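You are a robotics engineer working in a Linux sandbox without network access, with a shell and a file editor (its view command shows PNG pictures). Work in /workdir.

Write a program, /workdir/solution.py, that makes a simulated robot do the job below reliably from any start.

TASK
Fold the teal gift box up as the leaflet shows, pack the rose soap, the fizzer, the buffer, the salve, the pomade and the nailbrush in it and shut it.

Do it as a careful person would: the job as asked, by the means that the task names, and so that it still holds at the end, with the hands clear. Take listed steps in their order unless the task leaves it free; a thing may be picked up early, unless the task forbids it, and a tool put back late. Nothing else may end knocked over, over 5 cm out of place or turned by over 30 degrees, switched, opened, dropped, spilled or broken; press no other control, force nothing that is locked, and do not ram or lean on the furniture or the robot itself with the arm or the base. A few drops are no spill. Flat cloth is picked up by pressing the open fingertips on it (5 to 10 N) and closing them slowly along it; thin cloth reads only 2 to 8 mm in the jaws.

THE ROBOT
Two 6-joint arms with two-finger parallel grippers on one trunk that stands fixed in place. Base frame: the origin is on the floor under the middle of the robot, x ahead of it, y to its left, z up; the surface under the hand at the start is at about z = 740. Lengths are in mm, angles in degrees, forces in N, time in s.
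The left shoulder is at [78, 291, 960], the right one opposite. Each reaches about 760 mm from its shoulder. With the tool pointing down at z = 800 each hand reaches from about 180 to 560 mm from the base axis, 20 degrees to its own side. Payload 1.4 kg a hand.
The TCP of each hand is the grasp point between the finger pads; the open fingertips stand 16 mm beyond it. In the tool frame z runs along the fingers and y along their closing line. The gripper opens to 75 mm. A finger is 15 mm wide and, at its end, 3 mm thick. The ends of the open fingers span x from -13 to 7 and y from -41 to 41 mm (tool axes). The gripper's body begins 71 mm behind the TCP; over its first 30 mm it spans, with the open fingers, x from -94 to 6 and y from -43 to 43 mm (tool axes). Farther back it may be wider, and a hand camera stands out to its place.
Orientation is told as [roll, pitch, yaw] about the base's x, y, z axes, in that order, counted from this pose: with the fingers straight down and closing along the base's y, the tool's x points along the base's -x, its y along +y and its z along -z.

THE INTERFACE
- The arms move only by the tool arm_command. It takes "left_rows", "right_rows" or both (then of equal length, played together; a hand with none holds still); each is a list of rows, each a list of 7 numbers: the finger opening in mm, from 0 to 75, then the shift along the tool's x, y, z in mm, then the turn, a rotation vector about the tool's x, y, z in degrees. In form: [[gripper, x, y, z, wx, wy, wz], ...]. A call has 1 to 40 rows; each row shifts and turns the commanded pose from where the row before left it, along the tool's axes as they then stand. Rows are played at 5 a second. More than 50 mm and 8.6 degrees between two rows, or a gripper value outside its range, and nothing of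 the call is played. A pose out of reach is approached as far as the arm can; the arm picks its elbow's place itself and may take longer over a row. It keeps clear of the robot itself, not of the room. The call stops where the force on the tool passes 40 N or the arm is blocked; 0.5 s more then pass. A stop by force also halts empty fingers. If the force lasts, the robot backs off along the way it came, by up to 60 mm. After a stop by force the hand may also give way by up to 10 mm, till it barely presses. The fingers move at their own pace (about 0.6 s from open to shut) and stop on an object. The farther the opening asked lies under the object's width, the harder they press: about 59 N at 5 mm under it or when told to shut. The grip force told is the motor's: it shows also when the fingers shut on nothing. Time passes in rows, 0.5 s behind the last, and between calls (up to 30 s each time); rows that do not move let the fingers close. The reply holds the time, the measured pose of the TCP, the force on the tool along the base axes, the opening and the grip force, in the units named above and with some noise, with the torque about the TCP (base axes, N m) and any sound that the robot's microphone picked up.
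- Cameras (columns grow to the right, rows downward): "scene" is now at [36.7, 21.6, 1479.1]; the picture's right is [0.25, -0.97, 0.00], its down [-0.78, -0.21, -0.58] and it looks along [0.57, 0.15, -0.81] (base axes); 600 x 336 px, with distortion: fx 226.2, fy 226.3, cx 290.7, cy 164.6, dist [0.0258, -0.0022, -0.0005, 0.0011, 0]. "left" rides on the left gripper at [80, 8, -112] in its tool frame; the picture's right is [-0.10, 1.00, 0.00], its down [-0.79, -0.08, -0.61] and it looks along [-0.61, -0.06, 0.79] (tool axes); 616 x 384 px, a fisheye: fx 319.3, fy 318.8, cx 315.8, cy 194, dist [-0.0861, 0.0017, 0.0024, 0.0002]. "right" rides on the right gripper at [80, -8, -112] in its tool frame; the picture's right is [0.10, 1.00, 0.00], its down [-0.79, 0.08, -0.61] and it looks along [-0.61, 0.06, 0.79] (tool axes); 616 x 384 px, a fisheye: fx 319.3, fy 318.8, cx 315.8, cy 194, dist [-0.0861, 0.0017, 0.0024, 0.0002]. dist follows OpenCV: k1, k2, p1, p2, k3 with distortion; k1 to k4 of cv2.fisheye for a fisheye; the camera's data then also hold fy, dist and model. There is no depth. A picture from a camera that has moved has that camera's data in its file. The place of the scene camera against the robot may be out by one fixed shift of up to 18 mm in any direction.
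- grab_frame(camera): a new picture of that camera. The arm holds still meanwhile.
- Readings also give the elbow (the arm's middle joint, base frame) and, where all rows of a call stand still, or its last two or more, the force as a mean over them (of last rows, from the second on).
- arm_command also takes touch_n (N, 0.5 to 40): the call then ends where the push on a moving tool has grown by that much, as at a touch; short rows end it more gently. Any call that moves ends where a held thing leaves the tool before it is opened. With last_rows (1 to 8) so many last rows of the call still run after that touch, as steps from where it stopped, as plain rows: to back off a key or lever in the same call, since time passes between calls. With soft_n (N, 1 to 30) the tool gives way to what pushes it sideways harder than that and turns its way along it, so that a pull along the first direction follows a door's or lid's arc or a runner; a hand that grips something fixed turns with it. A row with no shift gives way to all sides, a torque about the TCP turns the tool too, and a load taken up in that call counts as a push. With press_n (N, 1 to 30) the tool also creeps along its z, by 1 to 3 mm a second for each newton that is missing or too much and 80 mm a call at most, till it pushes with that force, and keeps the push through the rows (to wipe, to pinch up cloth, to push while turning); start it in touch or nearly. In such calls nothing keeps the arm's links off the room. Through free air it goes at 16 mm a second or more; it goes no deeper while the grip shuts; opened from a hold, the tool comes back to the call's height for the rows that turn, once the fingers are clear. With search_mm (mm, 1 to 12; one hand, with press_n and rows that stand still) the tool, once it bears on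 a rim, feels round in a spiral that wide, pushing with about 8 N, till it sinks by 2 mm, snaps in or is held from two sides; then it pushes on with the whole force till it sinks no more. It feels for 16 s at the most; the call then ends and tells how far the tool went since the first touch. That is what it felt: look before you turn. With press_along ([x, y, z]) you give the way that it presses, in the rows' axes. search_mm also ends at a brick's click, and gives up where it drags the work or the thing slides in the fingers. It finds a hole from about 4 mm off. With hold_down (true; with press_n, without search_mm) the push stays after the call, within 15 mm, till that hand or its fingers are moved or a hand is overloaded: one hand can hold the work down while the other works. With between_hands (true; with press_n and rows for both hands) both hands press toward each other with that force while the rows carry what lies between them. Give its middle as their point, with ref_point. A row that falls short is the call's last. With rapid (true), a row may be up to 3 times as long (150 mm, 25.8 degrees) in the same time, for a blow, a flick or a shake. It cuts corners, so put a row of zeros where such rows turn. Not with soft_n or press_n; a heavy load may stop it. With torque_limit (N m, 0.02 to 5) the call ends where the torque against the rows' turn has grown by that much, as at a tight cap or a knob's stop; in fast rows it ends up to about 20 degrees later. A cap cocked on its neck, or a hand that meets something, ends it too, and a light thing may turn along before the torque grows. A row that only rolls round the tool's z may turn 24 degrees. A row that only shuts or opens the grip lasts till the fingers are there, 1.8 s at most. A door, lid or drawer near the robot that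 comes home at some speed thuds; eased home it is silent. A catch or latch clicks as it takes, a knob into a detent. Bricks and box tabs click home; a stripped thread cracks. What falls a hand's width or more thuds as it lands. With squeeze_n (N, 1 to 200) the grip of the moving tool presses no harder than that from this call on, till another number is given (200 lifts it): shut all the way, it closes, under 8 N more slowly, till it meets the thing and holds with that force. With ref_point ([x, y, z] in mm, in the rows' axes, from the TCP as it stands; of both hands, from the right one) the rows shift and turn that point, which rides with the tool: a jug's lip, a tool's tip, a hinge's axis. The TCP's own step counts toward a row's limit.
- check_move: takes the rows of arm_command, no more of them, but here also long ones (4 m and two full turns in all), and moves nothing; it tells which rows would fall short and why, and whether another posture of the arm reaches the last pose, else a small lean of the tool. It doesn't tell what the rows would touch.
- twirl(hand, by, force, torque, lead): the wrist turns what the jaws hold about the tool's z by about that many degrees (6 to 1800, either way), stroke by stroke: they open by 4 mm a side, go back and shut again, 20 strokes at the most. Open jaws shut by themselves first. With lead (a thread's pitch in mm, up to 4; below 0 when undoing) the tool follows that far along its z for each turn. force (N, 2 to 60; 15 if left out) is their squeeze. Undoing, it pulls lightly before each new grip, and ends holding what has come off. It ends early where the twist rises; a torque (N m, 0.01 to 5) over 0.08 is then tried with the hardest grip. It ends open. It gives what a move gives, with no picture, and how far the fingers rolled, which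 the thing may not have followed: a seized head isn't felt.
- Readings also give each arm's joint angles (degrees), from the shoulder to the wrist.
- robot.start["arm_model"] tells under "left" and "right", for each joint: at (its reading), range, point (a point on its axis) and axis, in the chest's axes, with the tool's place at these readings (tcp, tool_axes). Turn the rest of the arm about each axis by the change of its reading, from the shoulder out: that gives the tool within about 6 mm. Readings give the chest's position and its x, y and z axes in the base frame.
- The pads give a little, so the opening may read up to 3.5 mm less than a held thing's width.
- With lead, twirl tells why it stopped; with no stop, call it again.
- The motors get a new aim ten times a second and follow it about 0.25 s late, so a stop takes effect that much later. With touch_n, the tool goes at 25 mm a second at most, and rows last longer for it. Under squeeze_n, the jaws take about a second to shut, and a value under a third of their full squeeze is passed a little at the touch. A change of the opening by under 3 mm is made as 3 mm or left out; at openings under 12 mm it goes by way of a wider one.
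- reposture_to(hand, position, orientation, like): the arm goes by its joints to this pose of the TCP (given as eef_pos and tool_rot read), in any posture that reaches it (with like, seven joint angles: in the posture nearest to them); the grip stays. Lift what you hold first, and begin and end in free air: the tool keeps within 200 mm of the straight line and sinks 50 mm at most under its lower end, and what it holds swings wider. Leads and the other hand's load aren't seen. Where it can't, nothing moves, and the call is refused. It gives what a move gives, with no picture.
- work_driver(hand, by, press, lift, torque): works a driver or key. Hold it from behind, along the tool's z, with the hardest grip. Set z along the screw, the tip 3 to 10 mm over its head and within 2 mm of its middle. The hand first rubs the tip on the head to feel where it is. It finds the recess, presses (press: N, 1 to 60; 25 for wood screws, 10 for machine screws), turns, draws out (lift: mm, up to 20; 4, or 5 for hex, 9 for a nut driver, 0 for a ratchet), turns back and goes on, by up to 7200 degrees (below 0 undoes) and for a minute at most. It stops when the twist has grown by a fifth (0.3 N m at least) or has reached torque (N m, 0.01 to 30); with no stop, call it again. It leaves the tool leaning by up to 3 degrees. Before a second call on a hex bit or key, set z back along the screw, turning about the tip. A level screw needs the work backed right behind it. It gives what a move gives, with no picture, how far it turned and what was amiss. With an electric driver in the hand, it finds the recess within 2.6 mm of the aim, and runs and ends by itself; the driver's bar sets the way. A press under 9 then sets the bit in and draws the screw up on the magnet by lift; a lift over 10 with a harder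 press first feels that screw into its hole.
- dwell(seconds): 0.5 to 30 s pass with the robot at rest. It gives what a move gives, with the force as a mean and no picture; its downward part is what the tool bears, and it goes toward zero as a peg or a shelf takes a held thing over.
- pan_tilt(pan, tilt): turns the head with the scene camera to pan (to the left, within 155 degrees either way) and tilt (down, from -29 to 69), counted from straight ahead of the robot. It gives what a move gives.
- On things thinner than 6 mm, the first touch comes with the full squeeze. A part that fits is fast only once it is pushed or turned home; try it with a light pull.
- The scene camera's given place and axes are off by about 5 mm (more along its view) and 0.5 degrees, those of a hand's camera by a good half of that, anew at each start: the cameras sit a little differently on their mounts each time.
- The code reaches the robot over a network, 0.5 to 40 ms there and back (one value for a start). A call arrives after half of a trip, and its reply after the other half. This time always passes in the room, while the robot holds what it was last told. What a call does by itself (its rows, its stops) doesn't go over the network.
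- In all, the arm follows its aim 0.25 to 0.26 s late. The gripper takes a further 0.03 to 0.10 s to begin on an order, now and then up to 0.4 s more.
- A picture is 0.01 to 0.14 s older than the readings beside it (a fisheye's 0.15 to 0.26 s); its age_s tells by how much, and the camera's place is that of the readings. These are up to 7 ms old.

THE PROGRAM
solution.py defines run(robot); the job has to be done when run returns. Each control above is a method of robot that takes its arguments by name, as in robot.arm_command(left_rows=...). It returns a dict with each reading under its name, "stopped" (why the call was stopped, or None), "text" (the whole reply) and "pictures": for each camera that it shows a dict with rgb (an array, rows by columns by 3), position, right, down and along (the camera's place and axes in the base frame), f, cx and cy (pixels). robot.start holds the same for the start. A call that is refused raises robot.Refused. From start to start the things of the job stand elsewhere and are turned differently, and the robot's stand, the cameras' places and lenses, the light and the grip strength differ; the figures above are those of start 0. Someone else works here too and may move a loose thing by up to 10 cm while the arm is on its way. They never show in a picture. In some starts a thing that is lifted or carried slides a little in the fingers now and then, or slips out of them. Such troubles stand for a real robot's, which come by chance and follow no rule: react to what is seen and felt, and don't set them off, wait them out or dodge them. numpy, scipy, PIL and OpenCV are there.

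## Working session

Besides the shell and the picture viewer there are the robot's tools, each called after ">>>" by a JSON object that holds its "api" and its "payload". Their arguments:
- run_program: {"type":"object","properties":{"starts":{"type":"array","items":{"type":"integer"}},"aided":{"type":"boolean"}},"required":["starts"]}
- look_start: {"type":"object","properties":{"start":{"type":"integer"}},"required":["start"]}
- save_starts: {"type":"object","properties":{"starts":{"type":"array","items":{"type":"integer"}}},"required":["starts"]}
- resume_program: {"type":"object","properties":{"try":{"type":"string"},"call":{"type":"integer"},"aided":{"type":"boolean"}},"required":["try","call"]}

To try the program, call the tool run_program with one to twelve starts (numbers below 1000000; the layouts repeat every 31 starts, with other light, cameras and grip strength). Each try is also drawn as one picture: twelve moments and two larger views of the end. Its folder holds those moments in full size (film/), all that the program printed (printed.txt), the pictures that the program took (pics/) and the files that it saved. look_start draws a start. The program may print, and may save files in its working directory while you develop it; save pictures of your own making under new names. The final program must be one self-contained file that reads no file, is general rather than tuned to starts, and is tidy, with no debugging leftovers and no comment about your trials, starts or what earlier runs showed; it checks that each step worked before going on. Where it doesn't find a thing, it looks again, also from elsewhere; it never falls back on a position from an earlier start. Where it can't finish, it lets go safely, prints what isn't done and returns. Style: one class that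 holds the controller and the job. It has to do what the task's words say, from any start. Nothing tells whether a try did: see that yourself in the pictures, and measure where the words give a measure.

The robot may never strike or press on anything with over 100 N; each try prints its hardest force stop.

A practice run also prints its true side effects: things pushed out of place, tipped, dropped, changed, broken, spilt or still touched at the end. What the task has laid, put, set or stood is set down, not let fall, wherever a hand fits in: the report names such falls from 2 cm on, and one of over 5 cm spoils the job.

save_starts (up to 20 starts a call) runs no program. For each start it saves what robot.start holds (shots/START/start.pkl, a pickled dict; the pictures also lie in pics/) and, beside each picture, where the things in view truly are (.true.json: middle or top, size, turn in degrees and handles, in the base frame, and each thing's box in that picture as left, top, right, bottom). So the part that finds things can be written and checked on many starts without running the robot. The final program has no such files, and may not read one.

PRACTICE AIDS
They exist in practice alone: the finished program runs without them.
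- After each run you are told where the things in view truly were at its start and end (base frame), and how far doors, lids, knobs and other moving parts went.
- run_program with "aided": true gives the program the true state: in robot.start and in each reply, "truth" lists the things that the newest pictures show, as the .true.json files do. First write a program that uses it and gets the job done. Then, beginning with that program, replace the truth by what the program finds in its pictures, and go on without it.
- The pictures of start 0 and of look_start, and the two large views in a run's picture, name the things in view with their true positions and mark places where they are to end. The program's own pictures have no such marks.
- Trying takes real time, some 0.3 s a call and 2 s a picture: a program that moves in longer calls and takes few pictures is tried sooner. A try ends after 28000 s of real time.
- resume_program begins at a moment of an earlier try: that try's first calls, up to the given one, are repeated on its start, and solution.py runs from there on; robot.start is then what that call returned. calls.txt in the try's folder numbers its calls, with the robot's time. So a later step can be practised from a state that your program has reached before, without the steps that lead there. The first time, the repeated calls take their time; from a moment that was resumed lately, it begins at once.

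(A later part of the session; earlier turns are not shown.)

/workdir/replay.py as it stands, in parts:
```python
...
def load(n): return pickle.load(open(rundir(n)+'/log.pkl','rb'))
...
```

```bash
cd /workdir && cat src/c_sight.py && cat src/z_dev.py && cat build.py && cat e1.py && cat mock.py
```

```text
    # ------------------------------------------------------------------- sight

    def snap(self, camera):
        """Take a picture and give it the camera's calibrated place."""
        self.wait()
        picture = self.robot.grab_frame(camera=camera)["pictures"][camera]
        rgb = np.asarray(picture["rgb"], np.float32)
        r, g, b = cv2.split(cv2.GaussianBlur(rgb, (0, 0), 0.7))
        u, _, v = np.linalg.svd(np.column_stack([picture[k] for k in ("right", "down", "along")]))
        view = SimpleNamespace(
            camera=camera,
            rgb=rgb,
            teal=np.clip((np.minimum(g, b) - r - 0.3 * abs(g - b)) / (g + b + 10) / 0.22, 0, 1),
            focal=np.array([picture["f"], picture.get("fy", picture["f"])]),
            centre=np.array([picture["cx"], picture["cy"]]),
            distortion=np.array(picture.get("dist", [0.0] * 5), float),
            fisheye=picture.get("model") == "fisheye",
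            mount=frame(u @ v, picture["position"]),
            arms=np.vstack([self.spheres(hand) for hand in SIDE]),
        )
        if camera in SIDE:
            view.joints = self.joints(camera)
            p, R = forward_kinematics(camera, view.joints)[:2]
            view.mount = np.linalg.inv(frame(R, p)) @ view.mount
        T = self.camera_frame(view)
        view.axes, view.eye = T[:3, :3], T[:3, 3]
        return view

    def camera_frame(self, view, cal=None):
        if view.camera == "scene":
            return self.head @ view.mount
        cal = self.arms[view.camera].cal if cal is None else cal
        p, R, _ = true_pose(view.camera, view.joints, cal)
        return frame(R, p) @ view.mount @ frame(turn(cal[15:18]), cal[18:21])

    @staticmethod
    def laid_flat(box):
        """The nearest pose in which the box's floor lies on the table."""
        x = unit(box[:3, 0] * [1, 1, 0])
        y = np.cross(EZ, x) * np.sign(np.linalg.det(box))
        return frame(np.column_stack([x, y, EZ]), [*box[:2, 3], TABLE])

    def box_guesses(self, view, yaws):
        """Poses in which the box covers the picture's largest teal patch, the best first."""
        count, labels, stats, _ = cv2.connectedComponentsWithStats(np.uint8(view.teal > 0.5))
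        pixels = np.argwhere(np.ones(labels.shape)[::4, ::4]) * 4
        rays = sight_lines(view, pixels[:, ::-1])
        spots = at_height(view, rays, TABLE)
        near = (abs(spots[:, :2] - [420, 0]) < [330, 520]).all(1) & unhidden(view, rays)
        rays, spots, labels = rays[near], spots[near], labels[tuple(pixels[near].T)]
        if not labels.any():
            return []
        patch = labels == np.bincount(labels)[1:].argmax() + 1
        guesses = []
        for yaw in yaws:
            box = frame(turn(yaw * EZ) @ self.box[:3, :3], spots[patch].mean(0))
            for _ in range(2):
                covered = np.isfinite(cast(view.eye, rays, panel_frames(box, self.angles))).any(0)
                if covered.any():
                    box[:3, 3] += spots[patch].mean(0) - spots[covered].mean(0)
            guesses.append(((covered != patch).sum(), box))
        return [box for _, box in sorted(guesses, key=lambda guess: guess[0])]

    def find_box(self, yaws=range(-40, 41, 10)):
        """With both arms out of the way, find the box in the scene camera's picture."""
        self.park(*SIDE)
        doubt = 1.0 if np.allclose(self.head, np.eye(4)) else 0.01
        spread = np.r_[20, 20, doubt * np.array([12, 0.5, 0.5]), 8, [0.1] * len(CREASES)]
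        for pan, tilt in ((0, 62), (15, 52), (-15, 52)):
            self.reading = self.robot.pan_tilt(pan=pan, tilt=tilt)
            view = self.snap("scene")
            fits = [
                fit_box(view, box, self.angles, box[:3, 3], spread, (10, 6, 4, 2, 2))
                for box in self.box_guesses(view, yaws)[:4]
            ]
            fit = max(fits, key=lambda fit: fit.quality, default=None)
            if fit and fit.quality > 0.7:
                self.box, self.angles = self.laid_flat(fit.box), fit.angles
                self.head = self.box @ np.linalg.inv(fit.box) @ self.head
                return
        raise RuntimeError("the box cannot be found")

    @staticmethod
    def scan_crease(view, fit, name):
        """The two angles of one crease for which a picture shows most of the expected edges."""
        support = {}
        for angle in np.arange(0.0, 121.0, 4.0):
            frames = panel_frames(fit.box, {**fit.angles, name: angle})
            points, away, _, clear = outline(view, frames)
            found = find_edges(view, points, away, clear, 4)[1] if clear.any() else clear
            support[angle] = (found - 0.4) @ clear
        return sorted(support, key=support.get)[-2:]

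    def look(self, hand, *changed):
        """Measure the box from a hand's camera; changed are creases that were just worked."""
        self.feel_command(hand)
        view = self.snap(hand)
        tip = self.pose(hand)[0]
        loose = [15 if n in changed else 0.3 + 0.03 * abs(self.angles[n]) for n in CREASES]
        loose += 6.0 * np.array([" ear" in n and PANELS[n].parent in changed for n in CREASES])
        spread = np.r_[8, 8, 2.5, 0.4, 0.4, 3, loose]
        fit = fit_box(view, self.box, self.angles, tip, spread, (30, 16, 8, 4, 3))
        for name in changed:
            for angle in self.scan_crease(view, fit, name):
                other = fit_box(view, fit.box, {**fit.angles, name: angle}, tip, spread, (6, 4, 3))
                fit = max(fit, other, key=lambda fit: fit.support)
        self.fit = fit
        if fit.quality < 0.6:
            raise RuntimeError("the box is not where it was")
        self.arms[hand].box, self.box, self.angles = fit.box, self.laid_flat(fit.box), fit.angles

    def viewpoints(self, hand, count):
        """Well spread postures from which a hand's camera sees much of the flat blank."""
        random = np.random.default_rng(1)
        postures = []
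        for _ in range(1500):
            heading = turn(EZ * (random.uniform(-115, 115) - 30 * SIDE[hand]))
            R = turn([*random.uniform(-32, 32, 2), 0]) @ heading @ tool_axes(-EZ, -EX)
            target = place(self.box, [random.uniform(-70, 70), random.uniform(-110, 250), 0])
            eye = target - R @ [-0.4, 0.0, 0.92] * random.uniform(190, 300)
            tip = eye - R @ [80.0, 0.0, -128.0]
            q = self.solve(hand, tip, R)
            if tip[2] > TABLE + 55 and tip[1] * SIDE[hand] > -120 and joint_margin(q) > 5:
                x = self.spheres(hand, q)[:-12, 0]
                if x.max() < 530 and x.min() > 150 and self.headroom(hand, q, 50.0) > 5:
                    postures.append((eye[2], q))
        postures = np.array([q for _, q in sorted(postures, key=lambda entry: -entry[0])])
        chosen = list(postures[:1])
        while len(chosen) < min(count, len(postures)):
            apart = np.linalg.norm((postures[:, None] - chosen) * [1, 1, 1, 1, 1.5, 0.7], axis=2)
            chosen.append(postures[apart.min(1).argmax()])
        return chosen[:1] + sorted(chosen[1:], key=lambda q: q[5] * -np.sign(chosen[0][5]))

    def calibrate_arm(self, hand):
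        """Learn the arm's and its camera's errors from pictures of the flat blank."""
        arm = self.arms[hand]
        spread = np.r_[25, 25, 15, 4, 4, 4, [0.1] * len(CREASES)]
        sightings = []

        def misfit(cal):
            errors = [(cal - CAL_MEAN) / CAL_SPREAD]
            for view, tip, box, weight in sightings:
                moved = frame(view.axes, view.eye) @ np.linalg.inv(self.camera_frame(view, cal))
                D = moved @ self.box @ np.linalg.inv(box)
                errors.append(weight @ np.r_[place(D, tip) - tip, turn_vector(D[:3, :3])])
            return np.concatenate(errors)

        for q in self.viewpoints(hand, 12):
            self.add_swing(hand, q, opening=0.0)
            self.play()
            view, tip = self.snap(hand), self.pose(hand)[0]
            fit = fit_box(view, self.box, self.angles, tip, spread, (50, 40, 25, 12, 6, 3, 3))
            if fit.quality > 0.65:
                seen = np.linalg.inv(fit.information[:6, :6] + np.diag(spread[:6] ** -2))
                doubt = seen + np.diag([0.4] * 3 + [0.08] * 3) ** 2
                sightings.append((view, tip, fit.box, np.linalg.cholesky(np.linalg.inv(doubt)).T))
                arm.cal = least_squares(misfit, arm.cal, loss="soft_l1", f_scale=2, max_nfev=8).x
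        self.park(hand)
        self.misfit = misfit(arm.cal)
        return len(sightings) >= 8 and np.median(abs(misfit(arm.cal))) < 1.8

    def calibrate(self):
        """Find the flat blank and calibrate both arms on it."""
        self.find_box(range(0, 360, 10))
        self.box[:3, 0] *= np.sign(self.box[0, 0])
        self.lid_hand = "left" if self.box[1, 1] > 0 else "right"
        self.front_hand = OTHER[self.lid_hand]
        for hand in SIDE:
            for _ in range(3):
                before = self.box
                calibrated = self.calibrate_arm(hand)
                self.find_box()
                if calibrated and abs((self.box - before) * [200, 200, 0, 1]).max() < 2.5:
                    break
            else:
                raise RuntimeError(f"the {hand} arm cannot be calibrated")



import pickle, os, sys, time, traceback
np.set_printoptions(precision=1, suppress=True, linewidth=200)
TRUE = {'left side':'near wall','right side':'far wall','wall top':'rim','lid flap':'flap','left lid wing':'near wing','right lid wing':'far wing'}
QUIET=False
class Spy:
    def __init__(s, r, n): s.r=r; s.start=r.start; s.Refused=r.Refused; s.n=n; s.log=[]; s.seen={}; s.new={}
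    def __getattr__(s, k):
        def f(**a):
            o=getattr(s.r,k)(**a); s.n+=1; s.log.append((s.n,k,a,o))
            ex=[l for l in o['text'].split('\n') if not l.startswith(('time','left_','right_','chest','head','left joints','right joints'))]
            if k=='arm_command' and 'left the tool' in o['text']: print('L',end='')
            elif k=='arm_command' and [l for l in ex if not l.startswith('stops so far')]: print('  !!',s.n,' | '.join(ex)[:260])
            for t in o.get('truth',[]):
                n=t['name'][14:]; n=TRUE.get(n,n).replace('left','near').replace('right','far')
                if 'now' in t and abs(s.seen.get(n,0)-t['now'])>1.4: s.seen[n]=t['now']; s.new[n]='%.0f'%t['now']
                if t['name']=='teal gift box':
                    b=np.array([*t['centre'][:2],t['yaw'],t['tilt']])
                    if abs(b-s.seen.get('box',0)).max()>1.5: s.seen['box']=b; s.new['box']='%g,%g,y%g,t%g'%tuple(b)
            return o
        return f
    def news(s):
        o=' '.join(f'{k}={v}' for k,v in s.new.items()); s.new={}; return o
class Dev(BoxPacker):
    def play(s, **o):
        hs=[h for h,a in s.arms.items() if a.queue]
        try: super().play(**o)
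        finally:
            f=sys._getframe(1)
            while f.f_code.co_name in('move','reach','hover','lift','settle'): f=f.f_back
            for h in hs[-1:]:
                a=s.arms[h]
                if not QUIET and a.box is not None and f.f_code.co_name not in('park','feel_command','calibrate_arm','slide_blank'):
                    B=a.box[:3,:3].T; r=lambda v:' '.join('%.0f'%x for x in v)
                    if 'roll' in f.f_locals and f.f_code.co_name in('bend_over','pry'):
                        e=B@(s.pose(h,a.point)[0]-s.pose(h,a.point,a.goal)[0]); (f.f_locals['roll']>20 and 'reached' not in f.f_locals) and print('[%.0f g%.0f f%.0f %s]'%(f.f_locals['roll'],s.opening(h),s.reading[h+'_finger_force'],' '.join(v for k,v in s.robot.new.items() if k!='box')),end=''); s.robot.new={k:v for k,v in s.robot.new.items() if k=='box'}; continue
                    if f.f_code.co_name in('pinch','pry','bend_over','fold'): continue
                    print(' .',s.robot.n,f.f_code.co_name+('%.0f'%f.f_locals['now'] if 'now' in f.f_locals else ''),h[0],'at',r(s.in_box(h)),'e',r(B@(s.pose(h,a.point)[0]-s.pose(h,a.point,a.goal)[0])),'F',r(B@s.force(h)),'g%.0f/%.0f f%.0f'%(s.opening(h),a.opening,s.reading[h+'_finger_force']),s.robot.news())
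    def look(s,h,*c):
        s.fit=None; keep(s,str(s.robot.n))
        try: return super().look(h,*c)
        finally:
            f=s.fit
            if f and (not QUIET or QUIET==1.5): print(' look',s.robot.n,h[0],'q%.2f'%f.quality,*['%s~%.0f'%(n,f.angles[n])+'(%.0f)'%s.robot.seen.get(n,0) for n in c],s.robot.news())
    def roll_in(s):
        keep(s,'roll'); super().roll_in()
    def find_box(s,*a):
        super().find_box(*a); print(' found',s.robot.n,s.box[:3,3],'yaw%.1f'%np.degrees(np.arctan2(s.box[1,0],s.box[0,0])),s.robot.news())
    def calibrate_arm(s,h):
        ok=super().calibrate_arm(h); print(' cal',h,ok,(len(s.misfit)-21)//6,'%.2f'%np.mean(s.misfit**2),s.arms[h].cal); return ok
marks={}
def keep(d,name): marks[name]=pickle.dumps({**{k:v for k,v in d.__dict__.items() if k not in('robot','fit','misfit')},'n':d.robot.n})
def restore(d,st):
    for h,a in st.pop('arms',{}).items(): d.arms[h].__dict__.update(a.__dict__)
    d.__dict__.update(st)
def run(robot):
    st=pickle.loads(STATE) if STATE else {'n':0}
    spy=Spy(robot,st.pop('n')); d=Dev(spy); restore(d,st)
    try:
        for name in STEPS or [f.__name__ for f in d.steps()]:
            print('==',name,'from call',spy.n,'t=%.0f'%d.reading['time'])
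            keep(d,name)
            (d.attempt(getattr(d,name)) if hasattr(d,'attempt') and RETRY else getattr(d,name)()) if hasattr(d,name) else globals()[name](d)
        keep(d,'end'); print('== end',spy.n)
    except Exception as e:
        print('FAILED',spy.n,repr(e),[(f.name,f.lineno) for f in traceback.extract_tb(e.__traceback__)[1:]])
    print('last',{k:(round(v) if k!='box' else v) for k,v in spy.seen.items()})
    if 'mock' not in vars(type(robot)): pickle.dump(marks,open('marks.pkl','wb')); pickle.dump((robot.start,spy.log),open('log.pkl','wb'))
"""build.py [rundir:mark|-] [steps,comma] [extra.py]  -> dev solution.py"""
import sys,glob,pickle,os
a=sys.argv[1:]+[None]*3
src=''.join(open(f).read() for f in sorted(glob.glob('src/[a-x]*.py')))+open('src/z_dev.py').read()
st=None
if a[0] and a[0]!='-':
    d,m=a[0].split(':'); d=glob.glob(f'runs/{d}*')[0]; st=pickle.load(open(d+'/marks.pkl','rb'))[m]; print('resume',os.path.basename(d),'call',pickle.loads(st)['n'])
src+=f"\nRETRY={bool(os.environ.get('RETRY'))}\nSTEPS={a[1].split(',') if a[1] and a[1]!='-' else None}\n"+(open(a[2]).read() if a[2] else '')+f"\nSTATE={st!r}\n"
open('solution.py','w').write(src)
QUIET=1.5
"""kinematic dry run of solution.py; vision is stubbed"""
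import sys,io,contextlib,pickle,numpy as np
g={}; exec(compile(open('solution.py').read(),'solution.py','exec'),g); globals().update({k:v for k,v in g.items() if not k.startswith('__')})
import lib
ST=int(sys.argv[1]) if len(sys.argv)>1 else 31
JOINT_STIFFNESS[:]=1e9; JOINT_FRICTION[:]=1e-6
R0=np.diag([-1.,1,-1]); D=[]; msgs=[]
class Mock:
    mock=True
    class Refused(Exception): pass
    def __init__(s):
        s.start=pickle.loads(STATE)['reading'] if STATE else lib.start(ST); s.L={**s.start,'text':'time','truth':[],'stopped':None}
        s.T={h:(np.array(s.L[h+'_eef_pos']),lib.rpy(*s.L[h+'_tool_rot'])) for h in SIDE}; s.n=0
    def arm_command(s,left_rows=None,right_rows=None,**k):
        rows={h:r for h,r in (('left',left_rows),('right',right_rows)) if r}; w={}; d=D[0]; s.n+=1
        for i in range(len(left_rows or right_rows)):
            for h,r in rows.items():
                r=r[i]; assert np.linalg.norm(r[1:4])<50 and np.linalg.norm(r[4:])<8.6,r
                p,R=s.T[h]; p=p+R@r[1:4]; R=R@turn(r[4:]); s.T[h]=p,R; q=inverse_kinematics(h,p,R)
                s.L.update({h+'_eef_pos':list(p),h+'_tool_rot':list(lib.to_rpy(R)),h+'_joint angles':list(np.insert(q,2,0)),h+'_opening':r[0]})
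                if joint_margin(q)<3: w[h+' q']=q.round()
            B={h:arm_spheres(h,inverse_kinematics(h,*s.T[h]),d.arms[h].cal,s.L[h+'_opening']) for h in SIDE}
            a,b=B['left'],B['right']; m=(np.linalg.norm(a[:,None,:3]-b[:,:3],axis=2)-a[:,3:]-b[:,3]).min()
            if m<20: w['hands']=round(min(w.get('hands',99),m))
            for h in rows:
                C=B[h]; z=(C[56:,2]-C[56:,3]).min()-740
                if z<22: w[h+' table']=round(min(z,w.get(h+' table',99)))
                C=C[:-6]; z=(np.hypot(np.maximum(C[:,0]-160-d.arms[h].cal[6],0),np.maximum(C[:,2]-893,0))-C[:,3]).min()
                if z<15: w[h+' deck']=round(min(z,w.get(h+' deck',99)))
                fr=panel_frames(d.box,d.angles); T=np.array(list(fr.values()))[EDGES.owners]; Pp=np.einsum('nij,nj->ni',T[:,:3,:3],EDGES.points)+T[:,:3,3]
                Cc=B[h][16:]; dd=np.linalg.norm(Cc[:,None,:3]-Pp,axis=2)-Cc[:,3:]; z=dd.min()
                if z<6 and z<w.get(h+' box',(99,))[0]: i_,j_=np.unravel_index(dd.argmin(),dd.shape); w[h+' box']=(round(z),int(i_+16),list(PANELS)[EDGES.owners[j_]])
                z=(C[:,0]+C[:,3]).max()
                if z>620: w[h+' xmax']=round(max(z,w.get(h+' xmax',0)))
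            s.L['time']+=.2
        if w:
            f=sys._getframe(); ln=[]
            while f:
                if f.f_code.co_filename=='solution.py' and f.f_code.co_name not in('f','play','run','move','reach'): ln.append(f'{f.f_code.co_name}:{f.f_lineno}'+(' '+f.f_locals['name'] if 'name' in f.f_locals else ''))
                f=f.f_back
            msgs.append(f'call {s.n} {w} {ln[:3]}')
        return dict(s.L)
    def dwell(s,**k): return dict(s.L)
    pan_tilt=dwell
def init(s,r):
    BoxPacker.__init__(s,r); D.append(s)
def add_row(s,h):
    if not hasattr(s,'synced'):
        s.synced=1
        for k,a in s.arms.items(): m.T[k]=a.command=forward_kinematics(k,a.goal)[:2]
    BoxPacker.add_row(s,h)
def look(s,h,*c):
    s.arms[h].box=s.box; f=sys._getframe(1)
    if f.f_code.co_name=='fold' and 'reached' in f.f_locals: s.angles[c[0]]=.66*(f.f_locals['plan'].goal-14)
def find_box(s,yaws=()):
    s.park(*SIDE)
    if len(yaws)>20: o,y=lib.boxpose(lib.truth(ST)); s.box=frame(turn(y*EZ),o)
def cal(s,h):
    for q in s.viewpoints(h,12): s.add_swing(h,q); s.play()
    s.park(h); return True
Dev.snap=lambda s,c:None; Dev.__init__=init; Dev.look=look; Dev.find_box=find_box; Dev.calibrate_arm=cal; Dev.add_row=add_row
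m=Mock(); out=io.StringIO()
with contextlib.redirect_stdout(out): run(m)
print('\n'.join([l for l in out.getvalue().split('\n') if l.startswith(('FAIL','#'))]+msgs[:int(os.environ.get('N',12))])); print('calls',m.n,'time',round(m.L['time']),'warnings',len(msgs))
```

```bash
cd /workdir && cat replay.py ev.py vl.py fo.py mont.py last.sh; ls runs | tail -30; ls shots/0 shots/0/pics; cat shots/0/pics/*scene*.true.json | head -c 5000
```

```text
"""offline helpers on the real source: load(run) -> (start, log); Replay robot gives logged replies in order"""
import glob,pickle,sys
exec(''.join(open(f).read() for f in sorted(glob.glob('/workdir/src/[a-z]*.py'))))
STATE=None;STEPS=None;RETRY=False
def rundir(n): return glob.glob(f'/workdir/runs/{n}*')[0]
def load(n): return pickle.load(open(rundir(n)+'/log.pkl','rb'))
def mark(n,m): return pickle.loads(pickle.load(open(rundir(n)+'/marks.pkl','rb'))[m])
class Replay:
    mock=True
    class Refused(Exception): pass
    def __init__(s,n,at=0):
        s.start,s.log=load(n); s.i=0; s.seek(at)
    def seek(s,at): s.i=next((i for i,l in enumerate(s.log) if l[0]>at),0)
    def __getattr__(s,k):
        def f(**a):
            j=next(i for i in range(s.i,len(s.log)) if s.log[i][1]=='grab_frame')
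            if k=='grab_frame': s.i=j+1; return s.log[j][3]
            return s.log[j-1][3]
        return f
def view_at(d,r,call):
    r.seek(call-1); cam=r.log[r.i][2]['camera']; d.robot=r; return d.snap(cam)
def draw(view,box,angles,reach=3,sc=1.5):
    im=cv2.resize(np.uint8(view.rgb[...,::-1]),None,fx=sc,fy=sc,interpolation=cv2.INTER_CUBIC)
    P,A,O,F=outline(view,panel_frames(box,angles))
    if len(P):
        px,found=find_edges(view,P,A,F,reach)
        for a,b,f,fr in zip(project(view,P),px,found,F):
            cv2.circle(im,tuple(np.int32(np.round((a+.5)*sc-.5))),1,((0,255,0) if fr else (255,255,0)) if f and np.linalg.norm(a-b)<1.5 else ((0,0,255) if fr else (255,0,255)),-1)
    return im[::-1,::-1].copy() if view.camera!='scene' else im
def tile(ims,cols,out='/workdir/v/a.png'):
    H=max(i.shape[0] for i in ims);W=max(i.shape[1] for i in ims); o=np.zeros((-(-len(ims)//cols)*H,cols*W,3),np.uint8)
    for k,i in enumerate(ims): o[k//cols*H:k//cols*H+i.shape[0],k%cols*W:k%cols*W+i.shape[1]]=i
    cv2.imwrite(out,o)
"""ev.py run...: redo all looks offline, compare with truth"""
from replay import *
def truth_at(log,c):
    T={}
    for n,k,a,o in log:
        if n>c: break
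        for t in o.get('truth',[]):
            m=t['name'][14:]; m=TRUE.get(m,m).replace('left','near').replace('right','far')
            if 'now' in t: T[m]=t['now']
    return T
if __name__=='__main__':
  for run_ in sys.argv[1:]:
    M=pickle.load(open(rundir(run_)+'/marks.pkl','rb')); r=Replay(run_); out=[]; last={}
    for k in M:
        if not k.isdigit(): continue
        c=int(k)+2; d=BoxPacker(r); st=pickle.loads(M[k]); st.pop('n'); restore(d,st); T=truth_at(r.log,c)
        ch=[n for n in T if abs(T[n]-last.get(n,0))>3 or abs(T[n]-d.angles[n])>10]; last=T
        r.seek(c-1); cam=r.log[r.i][2]['camera']
        try: d.look(cam,*ch)
        except RuntimeError as e: pass
        out.append('%d q%.2f z%.1f'%(c,d.fit.quality,d.fit.box[2,3]-740)+''.join(' %.0f(%.0f)'%(d.fit.angles[n],T[n]) for n in ch))
    print(run_,' | '.join(out))
"""vl.py run call[,call..] [scale]: redo looks offline and draw them"""
from replay import *
run_=sys.argv[1]; ims=[]
M=pickle.load(open(rundir(run_)+'/marks.pkl','rb'))
for c in sys.argv[2].split(','):
    c,*ch=c.split(':'); c=int(c); ch=[x.replace('_',' ') for x in ch]
    r=Replay(run_); d=BoxPacker(r); st=pickle.loads(M[str(c-2)]); st.pop('n'); restore(d,st)
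    v=view_at(d,r,c); r.seek(c-1)
    try: d.look(v.camera,*ch)
    except RuntimeError as e: print(e)
    print(c,'q%.2f'%d.fit.quality,{k:round(a) for k,a in d.fit.angles.items() if abs(a)>2})
    ims.append(draw(v,d.fit.box,d.fit.angles,sc=float(sys.argv[3]) if len(sys.argv)>3 else 1.2))
tile(ims,min(2,len(ims)))
"""fo.py run mark hand a b names...: forces from joint lag"""
import sys
from replay import *
run_,mk,h,a,b=sys.argv[1:6]; a,b=int(a),int(b)
r=Replay(run_); d=BoxPacker(r); st=mark(run_,mk); n0=st.pop('n'); restore(d,st); arm=d.arms[h]
for n,k,A,o in r.log:
    if n<=n0 or k!='arm_command': continue
    d.reading=o
    for row in A.get(h+'_rows',[]):
        p,R=arm.command; arm.command=p+R@row[1:4],R@turn(row[4:])
    arm.bend=np.zeros(6)
    if o['stopped']: arm.command=forward_kinematics(h,d.joints(h))[:2]
    if a<=n<=b:
        T={t['name'][14:]:t.get('now') for t in o.get('truth',[])}
        B=d.box[:3,:3].T; R=d.pose(h)[1]
        arm.point=TIP+np.array([0,1,0])*d.opening(h)/2*-np.sign((B@R)[1,1])*float(os.environ.get('S',1))
        print(n,B@d.force(h),'lag',inverse_kinematics(h,*arm.command)-d.joints(h),[T.get(x) for x in sys.argv[6:]],o[h+'_opening'],o[h+'_finger_force'])
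import sys,cv2,numpy as np
# usage: mont.py out cols scale rot files...
out,cols,sc,rot=sys.argv[1],int(sys.argv[2]),float(sys.argv[3]),int(sys.argv[4])
ims=[]
for f in sys.argv[5:]:
    i=cv2.imread(f)
    if rot and 'scene' not in f and 'film' not in f: i=i[::-1,::-1].copy()
    i=cv2.resize(i,None,fx=sc,fy=sc,interpolation=cv2.INTER_CUBIC if sc>1 else cv2.INTER_AREA)
    cv2.putText(i,f.split('/')[-1][:-4],(3,14),0,.5,(0,255,255),1); ims.append(i)
H=max(i.shape[0] for i in ims);W=max(i.shape[1] for i in ims)
rows=(len(ims)+cols-1)//cols
o=np.zeros((rows*H,cols*W,3),np.uint8)
for k,i in enumerate(ims): o[k//cols*H:k//cols*H+i.shape[0],k%cols*W:k%cols*W+i.shape[1]]=i
cv2.imwrite(out,o)
# last.sh cols scale sel(sed expr) [rundir]
D=${4:-$(ls -d runs/* | tail -1)}
python3 mont.py v/a.png $1 $2 1 $(ls $D/pics/*.png | grep -v '/000_' | sort -V | sed -n "$3")
028_start31
029_start31
030_start31
031_start31
032_start31
033_start31
034_start31
035_start31
036_start31
037_start31
038_start31
039_start31
040_start31
041_start31
042_start31
043_start31
044_start31
045_start31
046_start31
047_start31
048_start31
049_start31
050_start31
051_start31
052_start31
053_start31
054_start1
054_start10
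054_start17
054_start4
shots/0:
pics
start.pkl

shots/0/pics:
000_left.json
000_left.png
000_left.true.json
000_right.json
000_right.png
000_right.true.json
000_scene.json
000_scene.png
000_scene.true.json
{"time_s": 0.0, "things": [{"name": "teal gift box", "centre": [359.0, 27.0, 741.0], "size": [193.0, 163.0, 3.0], "yaw": -3.0, "tilt": 0, "foot_top_z": [740.0, 743.0], "box": [282, 184, 342, 250]}, {"name": "rose soap", "centre": [613.0, -288.0, 750.0], "size": [52.0, 34.0, 20.0], "yaw": -164.0, "tilt": 0, "foot_top_z": [740.0, 760.0], "box": [402, 165, 417, 179]}, {"name": "teal gift box inside", "top": [359.0, 28.0, 743.0], "size": [166.0, 126.0], "yaw": -3.0}, {"name": "fizzer", "centre": [375.0, -283.0, 750.0], "size": [36.0, 36.0, 20.0], "yaw": 110.0, "tilt": 0, "foot_top_z": [740.0, 760.0], "box": [403, 225, 419, 238]}, {"name": "buffer", "centre": [538.0, 491.0, 750.0], "size": [56.0, 24.0, 20.0], "yaw": -153.0, "tilt": 0, "foot_top_z": [740.0, 760.0], "box": [207, 142, 215, 155]}, {"name": "salve", "centre": [450.0, -396.0, 749.0], "size": [36.0, 36.0, 18.0], "yaw": -7.0, "tilt": 0, "foot_top_z": [740.0, 758.0], "box": [439, 212, 454, 224]}, {"name": "pomade", "centre": [365.0, 473.0, 749.0], "size": [42.0, 42.0, 19.0], "yaw": -169.0, "tilt": 0, "foot_top_z": [740.0, 759.0], "box": [188, 178, 201, 190]}, {"name": "nailbrush", "centre": [549.0, 362.0, 750.0], "size": [60.0, 28.0, 20.0], "yaw": -120.0, "tilt": 0, "foot_top_z": [740.0, 760.0]}, {"name": "teal gift box left back ear", "centre": [244.0, 139.0, 741.0], "handles": [[255.0, 159.0, 741.0]], "moves": "turns", "axis": [1.0, -0.05, 0.0], "pivot": [242.0, 111.0, 741.0], "now": 0.0, "shut_open": [90.0, 0.0], "box": [262, 230, 283, 249]}, {"name": "teal gift box back wall", "centre": [365.0, 133.0, 741.0], "moves":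 "turns", "axis": [1.0, -0.05, 0.0], "pivot": [364.0, 108.0, 741.0], "now": -0.0, "shut_open": [90.0, 0.0], "box": [267, 182, 298, 234]}, {"name": "teal gift box left lid wing", "centre": [260.0, 243.0, 741.0], "handles": [[246.0, 255.0, 741.0]], "moves": "turns", "axis": [0.05, 1.0, 0.0], "pivot": [278.0, 239.0, 741.0], "now": 0.0, "shut_open": [90.0, 0.0], "box": [226, 216, 266, 236]}, {"name": "teal gift box lid", "centre": [370.0, 234.0, 741.0], "moves": "turns", "axis": [1.0, -0.05, 0.0], "pivot": [366.0, 157.0, 741.0], "now": 0.0, "shut_open": [90.0, 0.0], "box": [225, 174, 285, 228]}, {"name": "teal gift box left side", "centre": [238.0, 33.0, 741.0], "moves": "turns", "axis": [0.05, 1.0, 0.0], "pivot": [263.0, 32.0, 741.0], "now": 0.0, "shut_open": [90.0, 0.0], "box": [277, 234, 331, 265]}, {"name": "teal gift box lid flap", "centre": [375.0, 330.0, 741.0], "handles": [[376.0, 343.0, 741.0]], "moves": "turns", "axis": [1.0, -0.05, 0.0], "pivot": [374.0, 310.0, 741.0], "now": 0.0, "shut_open": [90.0, 0.0], "box": [217, 173, 243, 214]}, {"name": "teal gift box right back ear", "centre": [486.0, 126.0, 741.0], "handles": [[483.0, 147.0, 741.0]], "moves": "turns", "axis": [1.0, -0.05, 0.0], "pivot": [485.0, 98.0, 741.0], "now": 0.0, "shut_open": [90.0, 0.0], "box": [285, 172, 302, 184]}, {"name": "teal gift box right lid wing", "centre": [481.0, 231.0, 741.0], "handles": [[496.0, 241.0, 741.0]], "moves": "turns", "axis": [-0.05, -1.0, 0.0], "pivot": [462.0, 229.0, 741.0], "now": 0.0, "shut_open": [90.0, 0.0], "box": [251, 169, 278, 180]}]}
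```

View /workdir/start0/pics/000_scene.png

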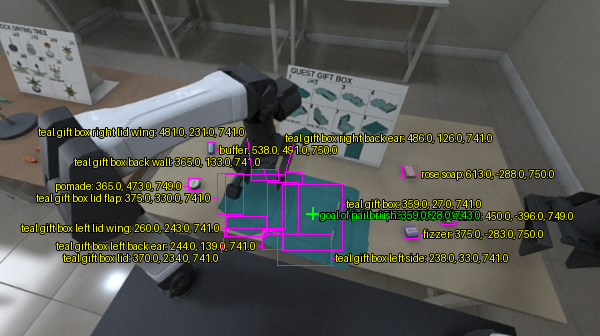

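```bash
cd /workdir && ls runs/053_start31 runs/053_start31/pics runs/053_start31/film runs/052_start31/pics | head -80; cat runs/053_start31/printed.txt | tail -30; ls v
```

```text
runs/052_start31/pics:
354_scene.json
354_scene.png
358_right.json
358_right.png
361_left.json
361_left.png
372_scene.json
372_scene.png
375_right.json
375_right.png
394_right.json
394_right.png
413_right.json
413_right.png
417_scene.json
417_scene.png
421_right.json
421_right.png
424_left.json
424_left.png
435_scene.json
435_scene.png
439_right.json
439_right.png
442_left.json
442_left.png
452_scene.json
452_scene.png
456_right.json
456_right.png
472_right.json
472_right.png
479_scene.json
479_scene.png
483_right.json
483_right.png
486_left.json
486_left.png
496_scene.json
496_scene.png
499_left.json
499_left.png
503_right.json
503_right.png
514_right.json
514_right.png
517_right.json
517_right.png
527_right.json
527_right.png
536_right.json
536_right.png
540_left.json
540_left.png
549_left.json
549_left.png
552_left.json
552_left.png
563_left.json
563_left.png
571_right.json
571_right.png
586_right.json
586_right.png
603_right.json
603_right.png
610_left.json
610_left.png
615_right.json
615_right.png
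623_right.json
623_right.png
643_right.json
643_right.png
646_right.json
646_right.png

runs/053_start31:
calls.txt
== roll_in from call 564 t=1184
 . 565 roll_in r at -0 -82 40 e -0 1 0 F 0 4 2 g75/75 f0 box=368,-3,y-8,t0 inner wall=57 front wall=91 near back ear=75 far front ear=93 near front ear=93 near wall=75
 . 567 roll_in r at -2 -82 40 e -2 1 0 F 0 4 0 g60/60 f1 near front ear=95 far front ear=97
 . 569 roll_in r at -3 -82 40 e -3 1 1 F 0 4 1 g46/45 f1 far front ear=96
 . 571 roll_in r at -2 -81 41 e -2 2 1 F -0 4 -2 g46/44 f2 near front ear=97 rim=2 inner wall=61 far front ear=99
 . 573 roll_in r at -3 -81 43 e -3 2 4 F -0 6 -4 g40/41 f1 rim=5 inner wall=70 front wall=93 near front ear=103 far front ear=107
 . 575 roll_in r at -3 -81 49 e -3 2 10 F -0 6 -7 g37/38 f0 inner wall=73 rim=6 near front ear=104 far front ear=109
 . 577 roll_in r at -2 -79 54 e -2 4 17 F -0 5 -9 g34/34 f0 inner wall=75 rim=8 near front ear=106 near wall=77
 . 579 roll_in r at -2 -76 57 e -2 7 27 F -0 5 -13 g29/28 f5 inner wall=77
 . 581 roll_in r at -2 -77 56 e -2 6 35 F 0 5 -18 g23/22 f6 rim=10 near front ear=108
 . 583 roll_in r at -1 -75 56 e -1 8 40 F -0 6 -20 g16/14 f11 near wall=78
 . 585 roll_in r at -0 -78 57 e -0 5 45 F -0 4 -23 g0/0 f44 front wall=95 far front ear=120 near front ear=118
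 . 589 grip r at 0 -65 58 e 0 19 47 F 0 3 -23 g30/30 f0 rim=8 front wall=94 far front ear=106 near front ear=107
== end 591
last {'box': array([368.,  -3.,  -8.,   0.]), 'inner wall': 77, 'front wall': 94, 'near back ear': 75, 'far front ear': 106, 'near front ear': 107, 'near wall': 78, 'rim': 8}
a.png
b.png
```

```bash
cd /workdir && ls runs/053_start31 runs/053_start31/film; python3 mont.py v/a.png 2 1.3 1 runs/052_start31/pics/{615,623,643,646}_right.png; python3 - <<'E'
import pickle
s,l=pickle.load(open('/workdir/runs/053_start31/log.pkl','rb'))
for t in l[-1][3].get('truth',[]): print(t)
print(l[-3][3]['text'])
E
```

```text
runs/053_start31:
calls.txt
film
film.png
log.pkl
marks.pkl
pics
printed.txt
solution.py

runs/053_start31/film:
00_593s.png
01_624s.png
02_692s.png
03_734s.png
04_774s.png
05_815s.png
06_908s.png
07_959s.png
08_1011s.png
09_1072s.png
10_1193s.png
11_1215s.png
{'name': 'teal gift box', 'centre': [368.0, -3.0, 741.0], 'size': [193.0, 163.0, 3.0], 'yaw': -8.0, 'tilt': 0, 'foot_top_z': [740.0, 743.0]}
{'name': 'rose soap', 'centre': [613.0, -288.0, 750.0], 'size': [52.0, 34.0, 20.0], 'yaw': -164.0, 'tilt': 0, 'foot_top_z': [740.0, 760.0]}
{'name': 'teal gift box inside', 'top': [368.0, -1.0, 743.0], 'size': [166.0, 126.0], 'yaw': -8.0}
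{'name': 'fizzer', 'centre': [378.0, -337.0, 750.0], 'size': [36.0, 36.0, 20.0], 'yaw': 90.0, 'tilt': 0, 'foot_top_z': [740.0, 760.0]}
{'name': 'buffer', 'centre': [538.0, 491.0, 750.0], 'size': [56.0, 24.0, 20.0], 'yaw': -153.0, 'tilt': 0, 'foot_top_z': [740.0, 760.0]}
{'name': 'salve', 'centre': [450.0, -396.0, 749.0], 'size': [36.0, 36.0, 18.0], 'yaw': -7.0, 'tilt': 0, 'foot_top_z': [740.0, 758.0]}
{'name': 'pomade', 'centre': [365.0, 473.0, 749.0], 'size': [42.0, 42.0, 19.0], 'yaw': -169.0, 'tilt': 0, 'foot_top_z': [740.0, 759.0]}
{'name': 'nailbrush', 'centre': [549.0, 362.0, 750.0], 'size': [60.0, 28.0, 20.0], 'yaw': -120.0, 'tilt': 0, 'foot_top_z': [740.0, 760.0]}
{'name': 'teal gift box inner wall', 'centre': [360.0, -55.0, 798.0], 'handles': [[363.0, -39.0, 799.0]], 'moves': 'turns', 'axis': [-0.99, 0.14, 0.0], 'pivot': [357.0, -79.0, 797.0], 'now': 76.0, 'shut_open': [90.0, 0.0]}
{'name': 'teal gift box wall top', 'centre': [357.0, -80.0, 794.0], 'moves': 'turns', 'axis': [-0.99, 0.14, 0.0], 'pivot': [357.0, -80.0, 790.0], 'now': 7.9, 'shut_open': [90.0, 0.0]}
{'name': 'teal gift box front wall', 'centre': [357.0, -82.0, 766.0], 'moves': 'turns', 'axis': [-0.99, 0.14, 0.0], 'pivot': [356.0, -83.0, 741.0], 'now': 93.6, 'shut_open': [90.0, 0.0]}
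{'name': 'teal gift box back wall', 'centre': [383.0, 103.0, 741.0], 'moves': 'turns', 'axis': [0.99, -0.14, 0.0], 'pivot': [379.0, 78.0, 741.0], 'now': 0.0, 'shut_open': [90.0, 0.0]}
{'name': 'teal gift box left back ear', 'centre': [305.0, 93.0, 771.0], 'handles': [[327.0, 95.0, 766.0]], 'moves': 'turns', 'axis': [0.21, -0.03, -0.98], 'pivot': [278.0, 89.0, 766.0], 'now': 74.8, 'shut_open': [90.0, 0.0]}
{'name': 'teal gift box right front ear', 'centre': [432.0, -82.0, 771.0], 'handles': [[410.0, -73.0, 772.0]], 'moves': 'turns', 'axis': [-0.21, 0.03, -0.98], 'pivot': [458.0, -94.0, 766.0], 'now': 106.6, 'shut_open': [90.0, 0.0]}
{'name': 'teal gift box left front ear', 'centre': [284.0, -61.0, 771.0], 'handles': [[309.0, -58.0, 766.0]], 'moves': 'turns', 'axis': [-0.21, 0.03, 0.98], 'pivot': [256.0, -66.0, 766.0], 'now': 106.8, 'shut_open': [90.0, 0.0]}
{'name': 'teal gift box left side', 'centre': [267.0, 12.0, 766.0], 'moves': 'turns', 'axis': [0.14, 0.99, 0.0], 'pivot': [272.0, 11.0, 741.0], 'now': 77.8, 'shut_open': [90.0, 0.0]}
time: 1213.8
left_eef_pos: [357.0, 38.9, 757.8]
left_tool_rot: [-17.5, 3.2, -7.6]
left_force: [-1.2, 3.0, 24.7]
left_mean force: [-1.38, 2.31, 23.4]
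left_moment: [-0.2, -0.2, 0.03]
left_opening: 0.0
left_finger_force: 12.4
left_joint angles: [31.5, 46.7, 0.0, 94.6, 34.4, 72.8, 25.1]
left_elbow: [240.9, 189.0, 1140.9]
right_eef_pos: [363.3, -66.0, 815.6]
right_tool_rot: [3.7, 2.8, -4.9]
right_force: [-1.6, -2.2, 22.8]
right_mean force: [-2.09, -3.18, 22.15]
right_moment: [-0.29, -0.01, 0.01]
right_opening: 29.9
right_finger_force: 0.1
right_joint angles: [31.7, 39.8, 0.0, 89.7, 50.5, 85.3, 36.7]
right_elbow: [220.9, -201.0, 1163.1]
right joints allow a turn about the tool's z of: [80.0, -70.0]
chest position: [-0.6, -0.2, 959.8]
chest axes: [[1.0, 0.0, 0.0006], [0.0, 1.0, 0.0], [-0.0006, 0.0, 1.0]]
head pan, tilt: [-0.1, 61.9]
```

View /workdir/v/a.png

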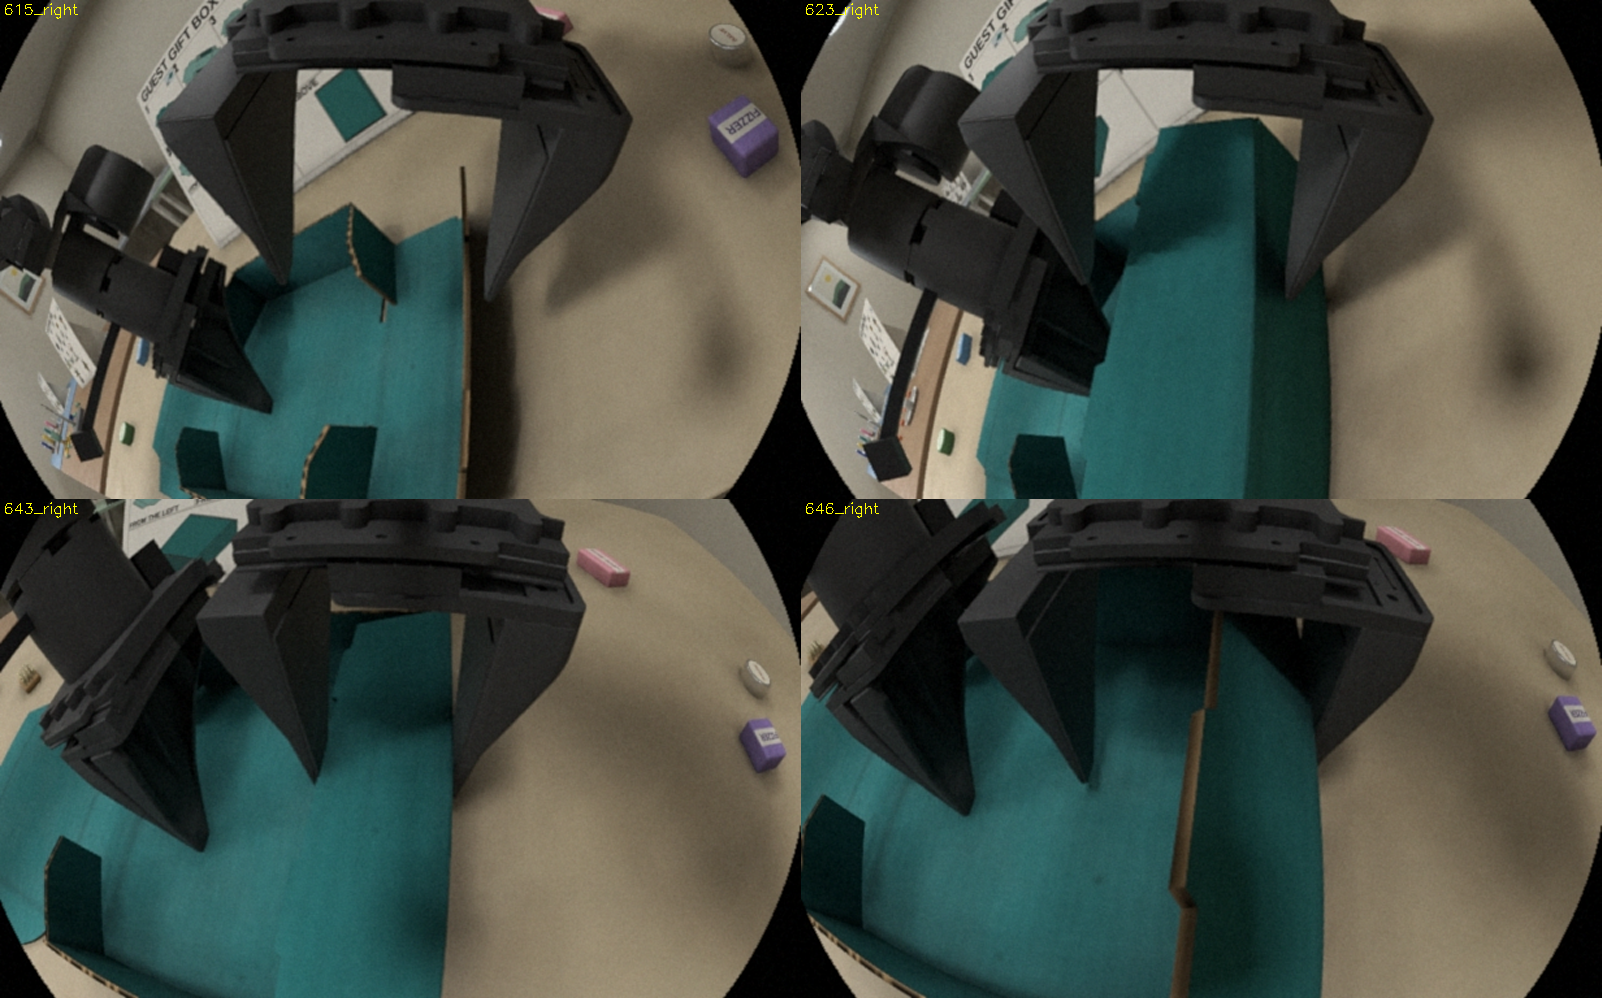

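```bash
cd /workdir && for r in 048 049 050 052; do echo "== $r"; tail -n 16 runs/${r}_start31/printed.txt | cut -c1-170; done
```

```text
== 048
 . 464 fold_front r at 1 -128 26 e 1 -27 -6 F -1 11 -5 g75/75 f0 
 . 465 fold_front r at 1 -126 30 e 1 -33 -6 F -1 12 -5 g75/75 f1 front wall=30
 . 466 fold_front r at 2 -125 29 e 2 -42 -8 F -1 15 -9 g75/75 f0 
 . 469 fold_front r at 1 -124 29 e 1 -40 -11 F -0 14 -7 g64/62 f5 box=380,8,y-5,t0 front wall=28
 . 470 fold_front r at 2 -126 20 e 2 -43 -20 F -1 14 -5 g50/50 f4 box=380,10,y-5,t0 front wall=19
 . 471 fold_front r at 2 -123 25 e 2 -40 -14 F -2 11 -6 g44/43 f4 front wall=26
 . 472 fold_front r at 1 -119 32 e 1 -36 -7 F -1 9 -5 g38/38 f4 front wall=34
 . 473 fold_front r at 1 -116 37 e 1 -33 -1 F -1 8 -4 g34/34 f5 front wall=40
 . 474 fold_front r at 1 -119 33 e 1 -36 4 F -1 8 -4 g29/28 f4 front wall=36
 . 475 fold_front r at 1 -124 25 e 1 -40 4 F -2 9 -7 g23/22 f5 rim=2 front wall=27
 . 476 fold_front r at 1 -126 18 e 1 -43 1 F -2 9 -6 g15/14 f8 inner wall=85 rim=5 front wall=18
 . 477 fold_front r at 1 -127 17 e 2 -44 5 F -2 9 -7 g10/0 f21 inner wall=83 rim=12 front wall=16
 . 479 grip r at 1 -118 15 e 1 -35 4 F -1 8 -6 g30/30 f4 inner wall=78 rim=5
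 . 480 fold_front r at -2 -90 71 e -2 -7 -0 F 0 1 0 g30/30 f0 inner wall=85 front wall=20 near wall=75
== end 482
last {'box': array([380.,  10.,  -5.,   0.]), 'near back ear': 73, 'near wall': 75, 'far back ear': 75, 'far wall': 78, 'near front ear': 72, 'far front ear': 76, 'inner 
== 049
 . 463 fold_front r at 1 -107 27 e 1 -6 -5 F -1 3 1 g75/75 f0 front wall=46
 . 464 fold_front r at 1 -103 30 e 1 -11 -6 F -1 5 -1 g75/75 f1 front wall=52 near front ear=75 near wall=73
 . 465 fold_front r at 0 -97 31 e 0 -14 -6 F -0 6 -2 g75/75 f0 front wall=62 far front ear=80 near front ear=79
 . 468 fold_front r at 0 -93 33 e 0 -10 -7 F -0 5 -1 g64/62 f2 front wall=67 near front ear=81
 . 469 fold_front r at 0 -93 31 e 0 -10 -9 F -0 5 -0 g53/50 f2 front wall=65
 . 470 fold_front r at -0 -94 30 e -0 -11 -10 F -1 5 -2 g47/43 f17 inner wall=98 rim=-2 front wall=61 near front ear=79
 . 471 fold_front r at -0 -87 33 e -0 -3 -7 F -1 3 -1 g47/38 f16 front wall=72 near front ear=94 far front ear=94
 . 472 fold_front r at -0 -79 33 e -0 4 -4 F -0 1 -1 g47/34 f17 front wall=82 near front ear=109 far front ear=109 near wall=75
 . 473 fold_front r at 0 -74 33 e 0 9 4 F 0 1 -4 g47/28 f17 front wall=87 near front ear=116 far front ear=116 near wall=78
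 . 474 fold_front r at 1 -73 33 e 1 10 12 F 0 2 -10 g47/22 f16 
 . 475 fold_front r at 1 -69 33 e 1 14 17 F 0 2 -12 g47/14 f16 
 . 476 fold_front r at 2 -69 33 e 2 15 22 F 0 2 -12 g47/0 f28 front wall=85 near front ear=114 far front ear=114
 . 478 grip r at 1 -69 33 e 1 15 22 F 0 2 -12 g47/30 f19 inner wall=99
 . 479 fold_front r at 1 -77 51 e 1 6 -20 F 0 -3 10 g47/30 f19 box=380,7,y-5,t6 rim=2 front wall=66 near front ear=86 back wall=6 far front ear=86
== end 481
last {'box': array([380.,   7.,  -5.,   6.]), 'near back ear': 73, 'near wall': 78, 'far back ear': 75, 'far wall': 78, 'near front ear': 86, 'far front ear': 86, 'inner 
== 050
 . 457 fold_front r at 2 -135 2 e 3 -4 -0 F -0 7 -5 g75/75 f0 
 . 458 fold_front r at 2 -114 45 e 2 -5 -1 F -0 6 -2 g75/75 f0 front wall=51 near front ear=76 near wall=75
 . 459 fold_front r at -2 -144 8 e -2 -1 -1 F 1 0 0 g75/75 f0 front wall=22 near front ear=72
 . 460 fold_front r at 1 -83 40 e 1 0 1 F -1 5 -2 g75/75 f0 inner wall=74 front wall=88 far front ear=94 near front ear=95 near wall=73
 . 463 roll_in r at 1 -79 43 e 1 4 4 F 0 4 -0 g64/62 f0 inner wall=72 front wall=93 far front ear=100 near front ear=101
 . 465 roll_in r at 1 -78 44 e 1 5 4 F -0 4 -1 g50/48 f0 far front ear=102
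 . 467 roll_in r at 1 -79 43 e 1 5 3 F -1 5 -4 g43/43 f1 far front ear=104 near front ear=104
 . 469 roll_in r at 1 -77 50 e 1 6 10 F -0 5 -8 g38/38 f0 rim=3 front wall=94 far front ear=106 near front ear=106 near wall=74
 . 471 roll_in r at 1 -76 56 e 1 7 19 F -0 5 -10 g34/34 f0 inner wall=74
 . 473 roll_in r at 2 -73 58 e 2 10 28 F -0 4 -13 g27/28 f0 far front ear=108 near front ear=108 rim=5
 . 475 roll_in r at 2 -71 57 e 2 12 36 F 0 5 -18 g22/22 f2 inner wall=76 far front ear=109 near wall=76 near front ear=109
 . 477 roll_in r at 2 -71 57 e 2 12 41 F 0 5 -20 g14/14 f2 
 . 479 roll_in r at 2 -75 57 e 2 9 46 F -0 4 -22 g0/0 f9 rim=7
 . 483 grip r at 3 -62 58 e 3 21 46 F 0 3 -21 g30/30 f0 inner wall=80 rim=4 far front ear=108 near front ear=108
== end 485
last {'box': array([379.,   6.,  -5.,   0.]), 'near back ear': 73, 'near wall': 76, 'far back ear': 75, 'far wall': 78, 'near front ear': 108, 'far front ear': 108, 'inne
== 052
 . 559 fold_front r at 1 -136 3 e 1 -5 1 F -0 8 -6 g75/75 f0 front wall=3
 . 560 fold_front r at 1 -112 44 e 1 -3 -2 F -0 4 -0 g75/75 f0 front wall=56 far front ear=81 near front ear=79 near wall=76
 . 561 fold_front r at -2 -144 6 e -2 -1 -2 F 0 0 1 g75/75 f0 front wall=25 near front ear=76 far front ear=77
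 . 562 fold_front r at 1 -83 38 e 1 0 -2 F -0 5 -0 g75/75 f0 front wall=91 far front ear=92 near front ear=92
 . 565 roll_in r at 1 -81 39 e 1 2 -0 F 0 4 1 g64/62 f2 far front ear=98 near front ear=96
 . 567 roll_in r at 1 -83 42 e 1 1 3 F 0 6 -1 g57/48 f14 front wall=86 far front ear=88 near front ear=88 inner wall=69 rim=-2
 . 569 roll_in r at 1 -82 42 e 1 1 2 F -1 6 -3 g53/43 f17 inner wall=84
 . 571 roll_in r at 0 -76 42 e 0 7 3 F -0 4 -2 g52/38 f16 front wall=91 inner wall=87 rim=-1 far front ear=92 near front ear=99
 . 573 roll_in r at 1 -75 43 e 1 8 6 F -0 4 -4 g49/34 f16 far front ear=92 inner wall=92 rim=2 near wall=79
 . 575 roll_in r at 1 -73 42 e 1 10 13 F -0 4 -6 g48/28 f16 inner wall=96
 . 577 roll_in r at 1 -71 42 e 1 12 20 F 0 4 -12 g48/22 f15 inner wall=98 far front ear=90 near front ear=97
 . 579 roll_in r at 0 -68 41 e 0 15 24 F 0 4 -13 g48/14 f16 inner wall=99 front wall=89 near wall=81
 . 581 roll_in r at 1 -67 40 e 1 17 29 F 0 2 -14 g47/0 f26 inner wall=103 rim=-2 near front ear=95
 . 585 grip r at -1 -73 13 e -0 10 2 F 0 1 -2 g75/75 f1 front wall=65 rim=1 inner wall=60 near front ear=84 far front ear=84
== end 587
last {'box': array([368.,  -3.,  -8.,   0.]), 'far wall': 84, 'near wall': 81, 'far front ear': 84, 'far back ear': 76, 'near front ear': 84, 'near back ear': 75, 'inner 
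```

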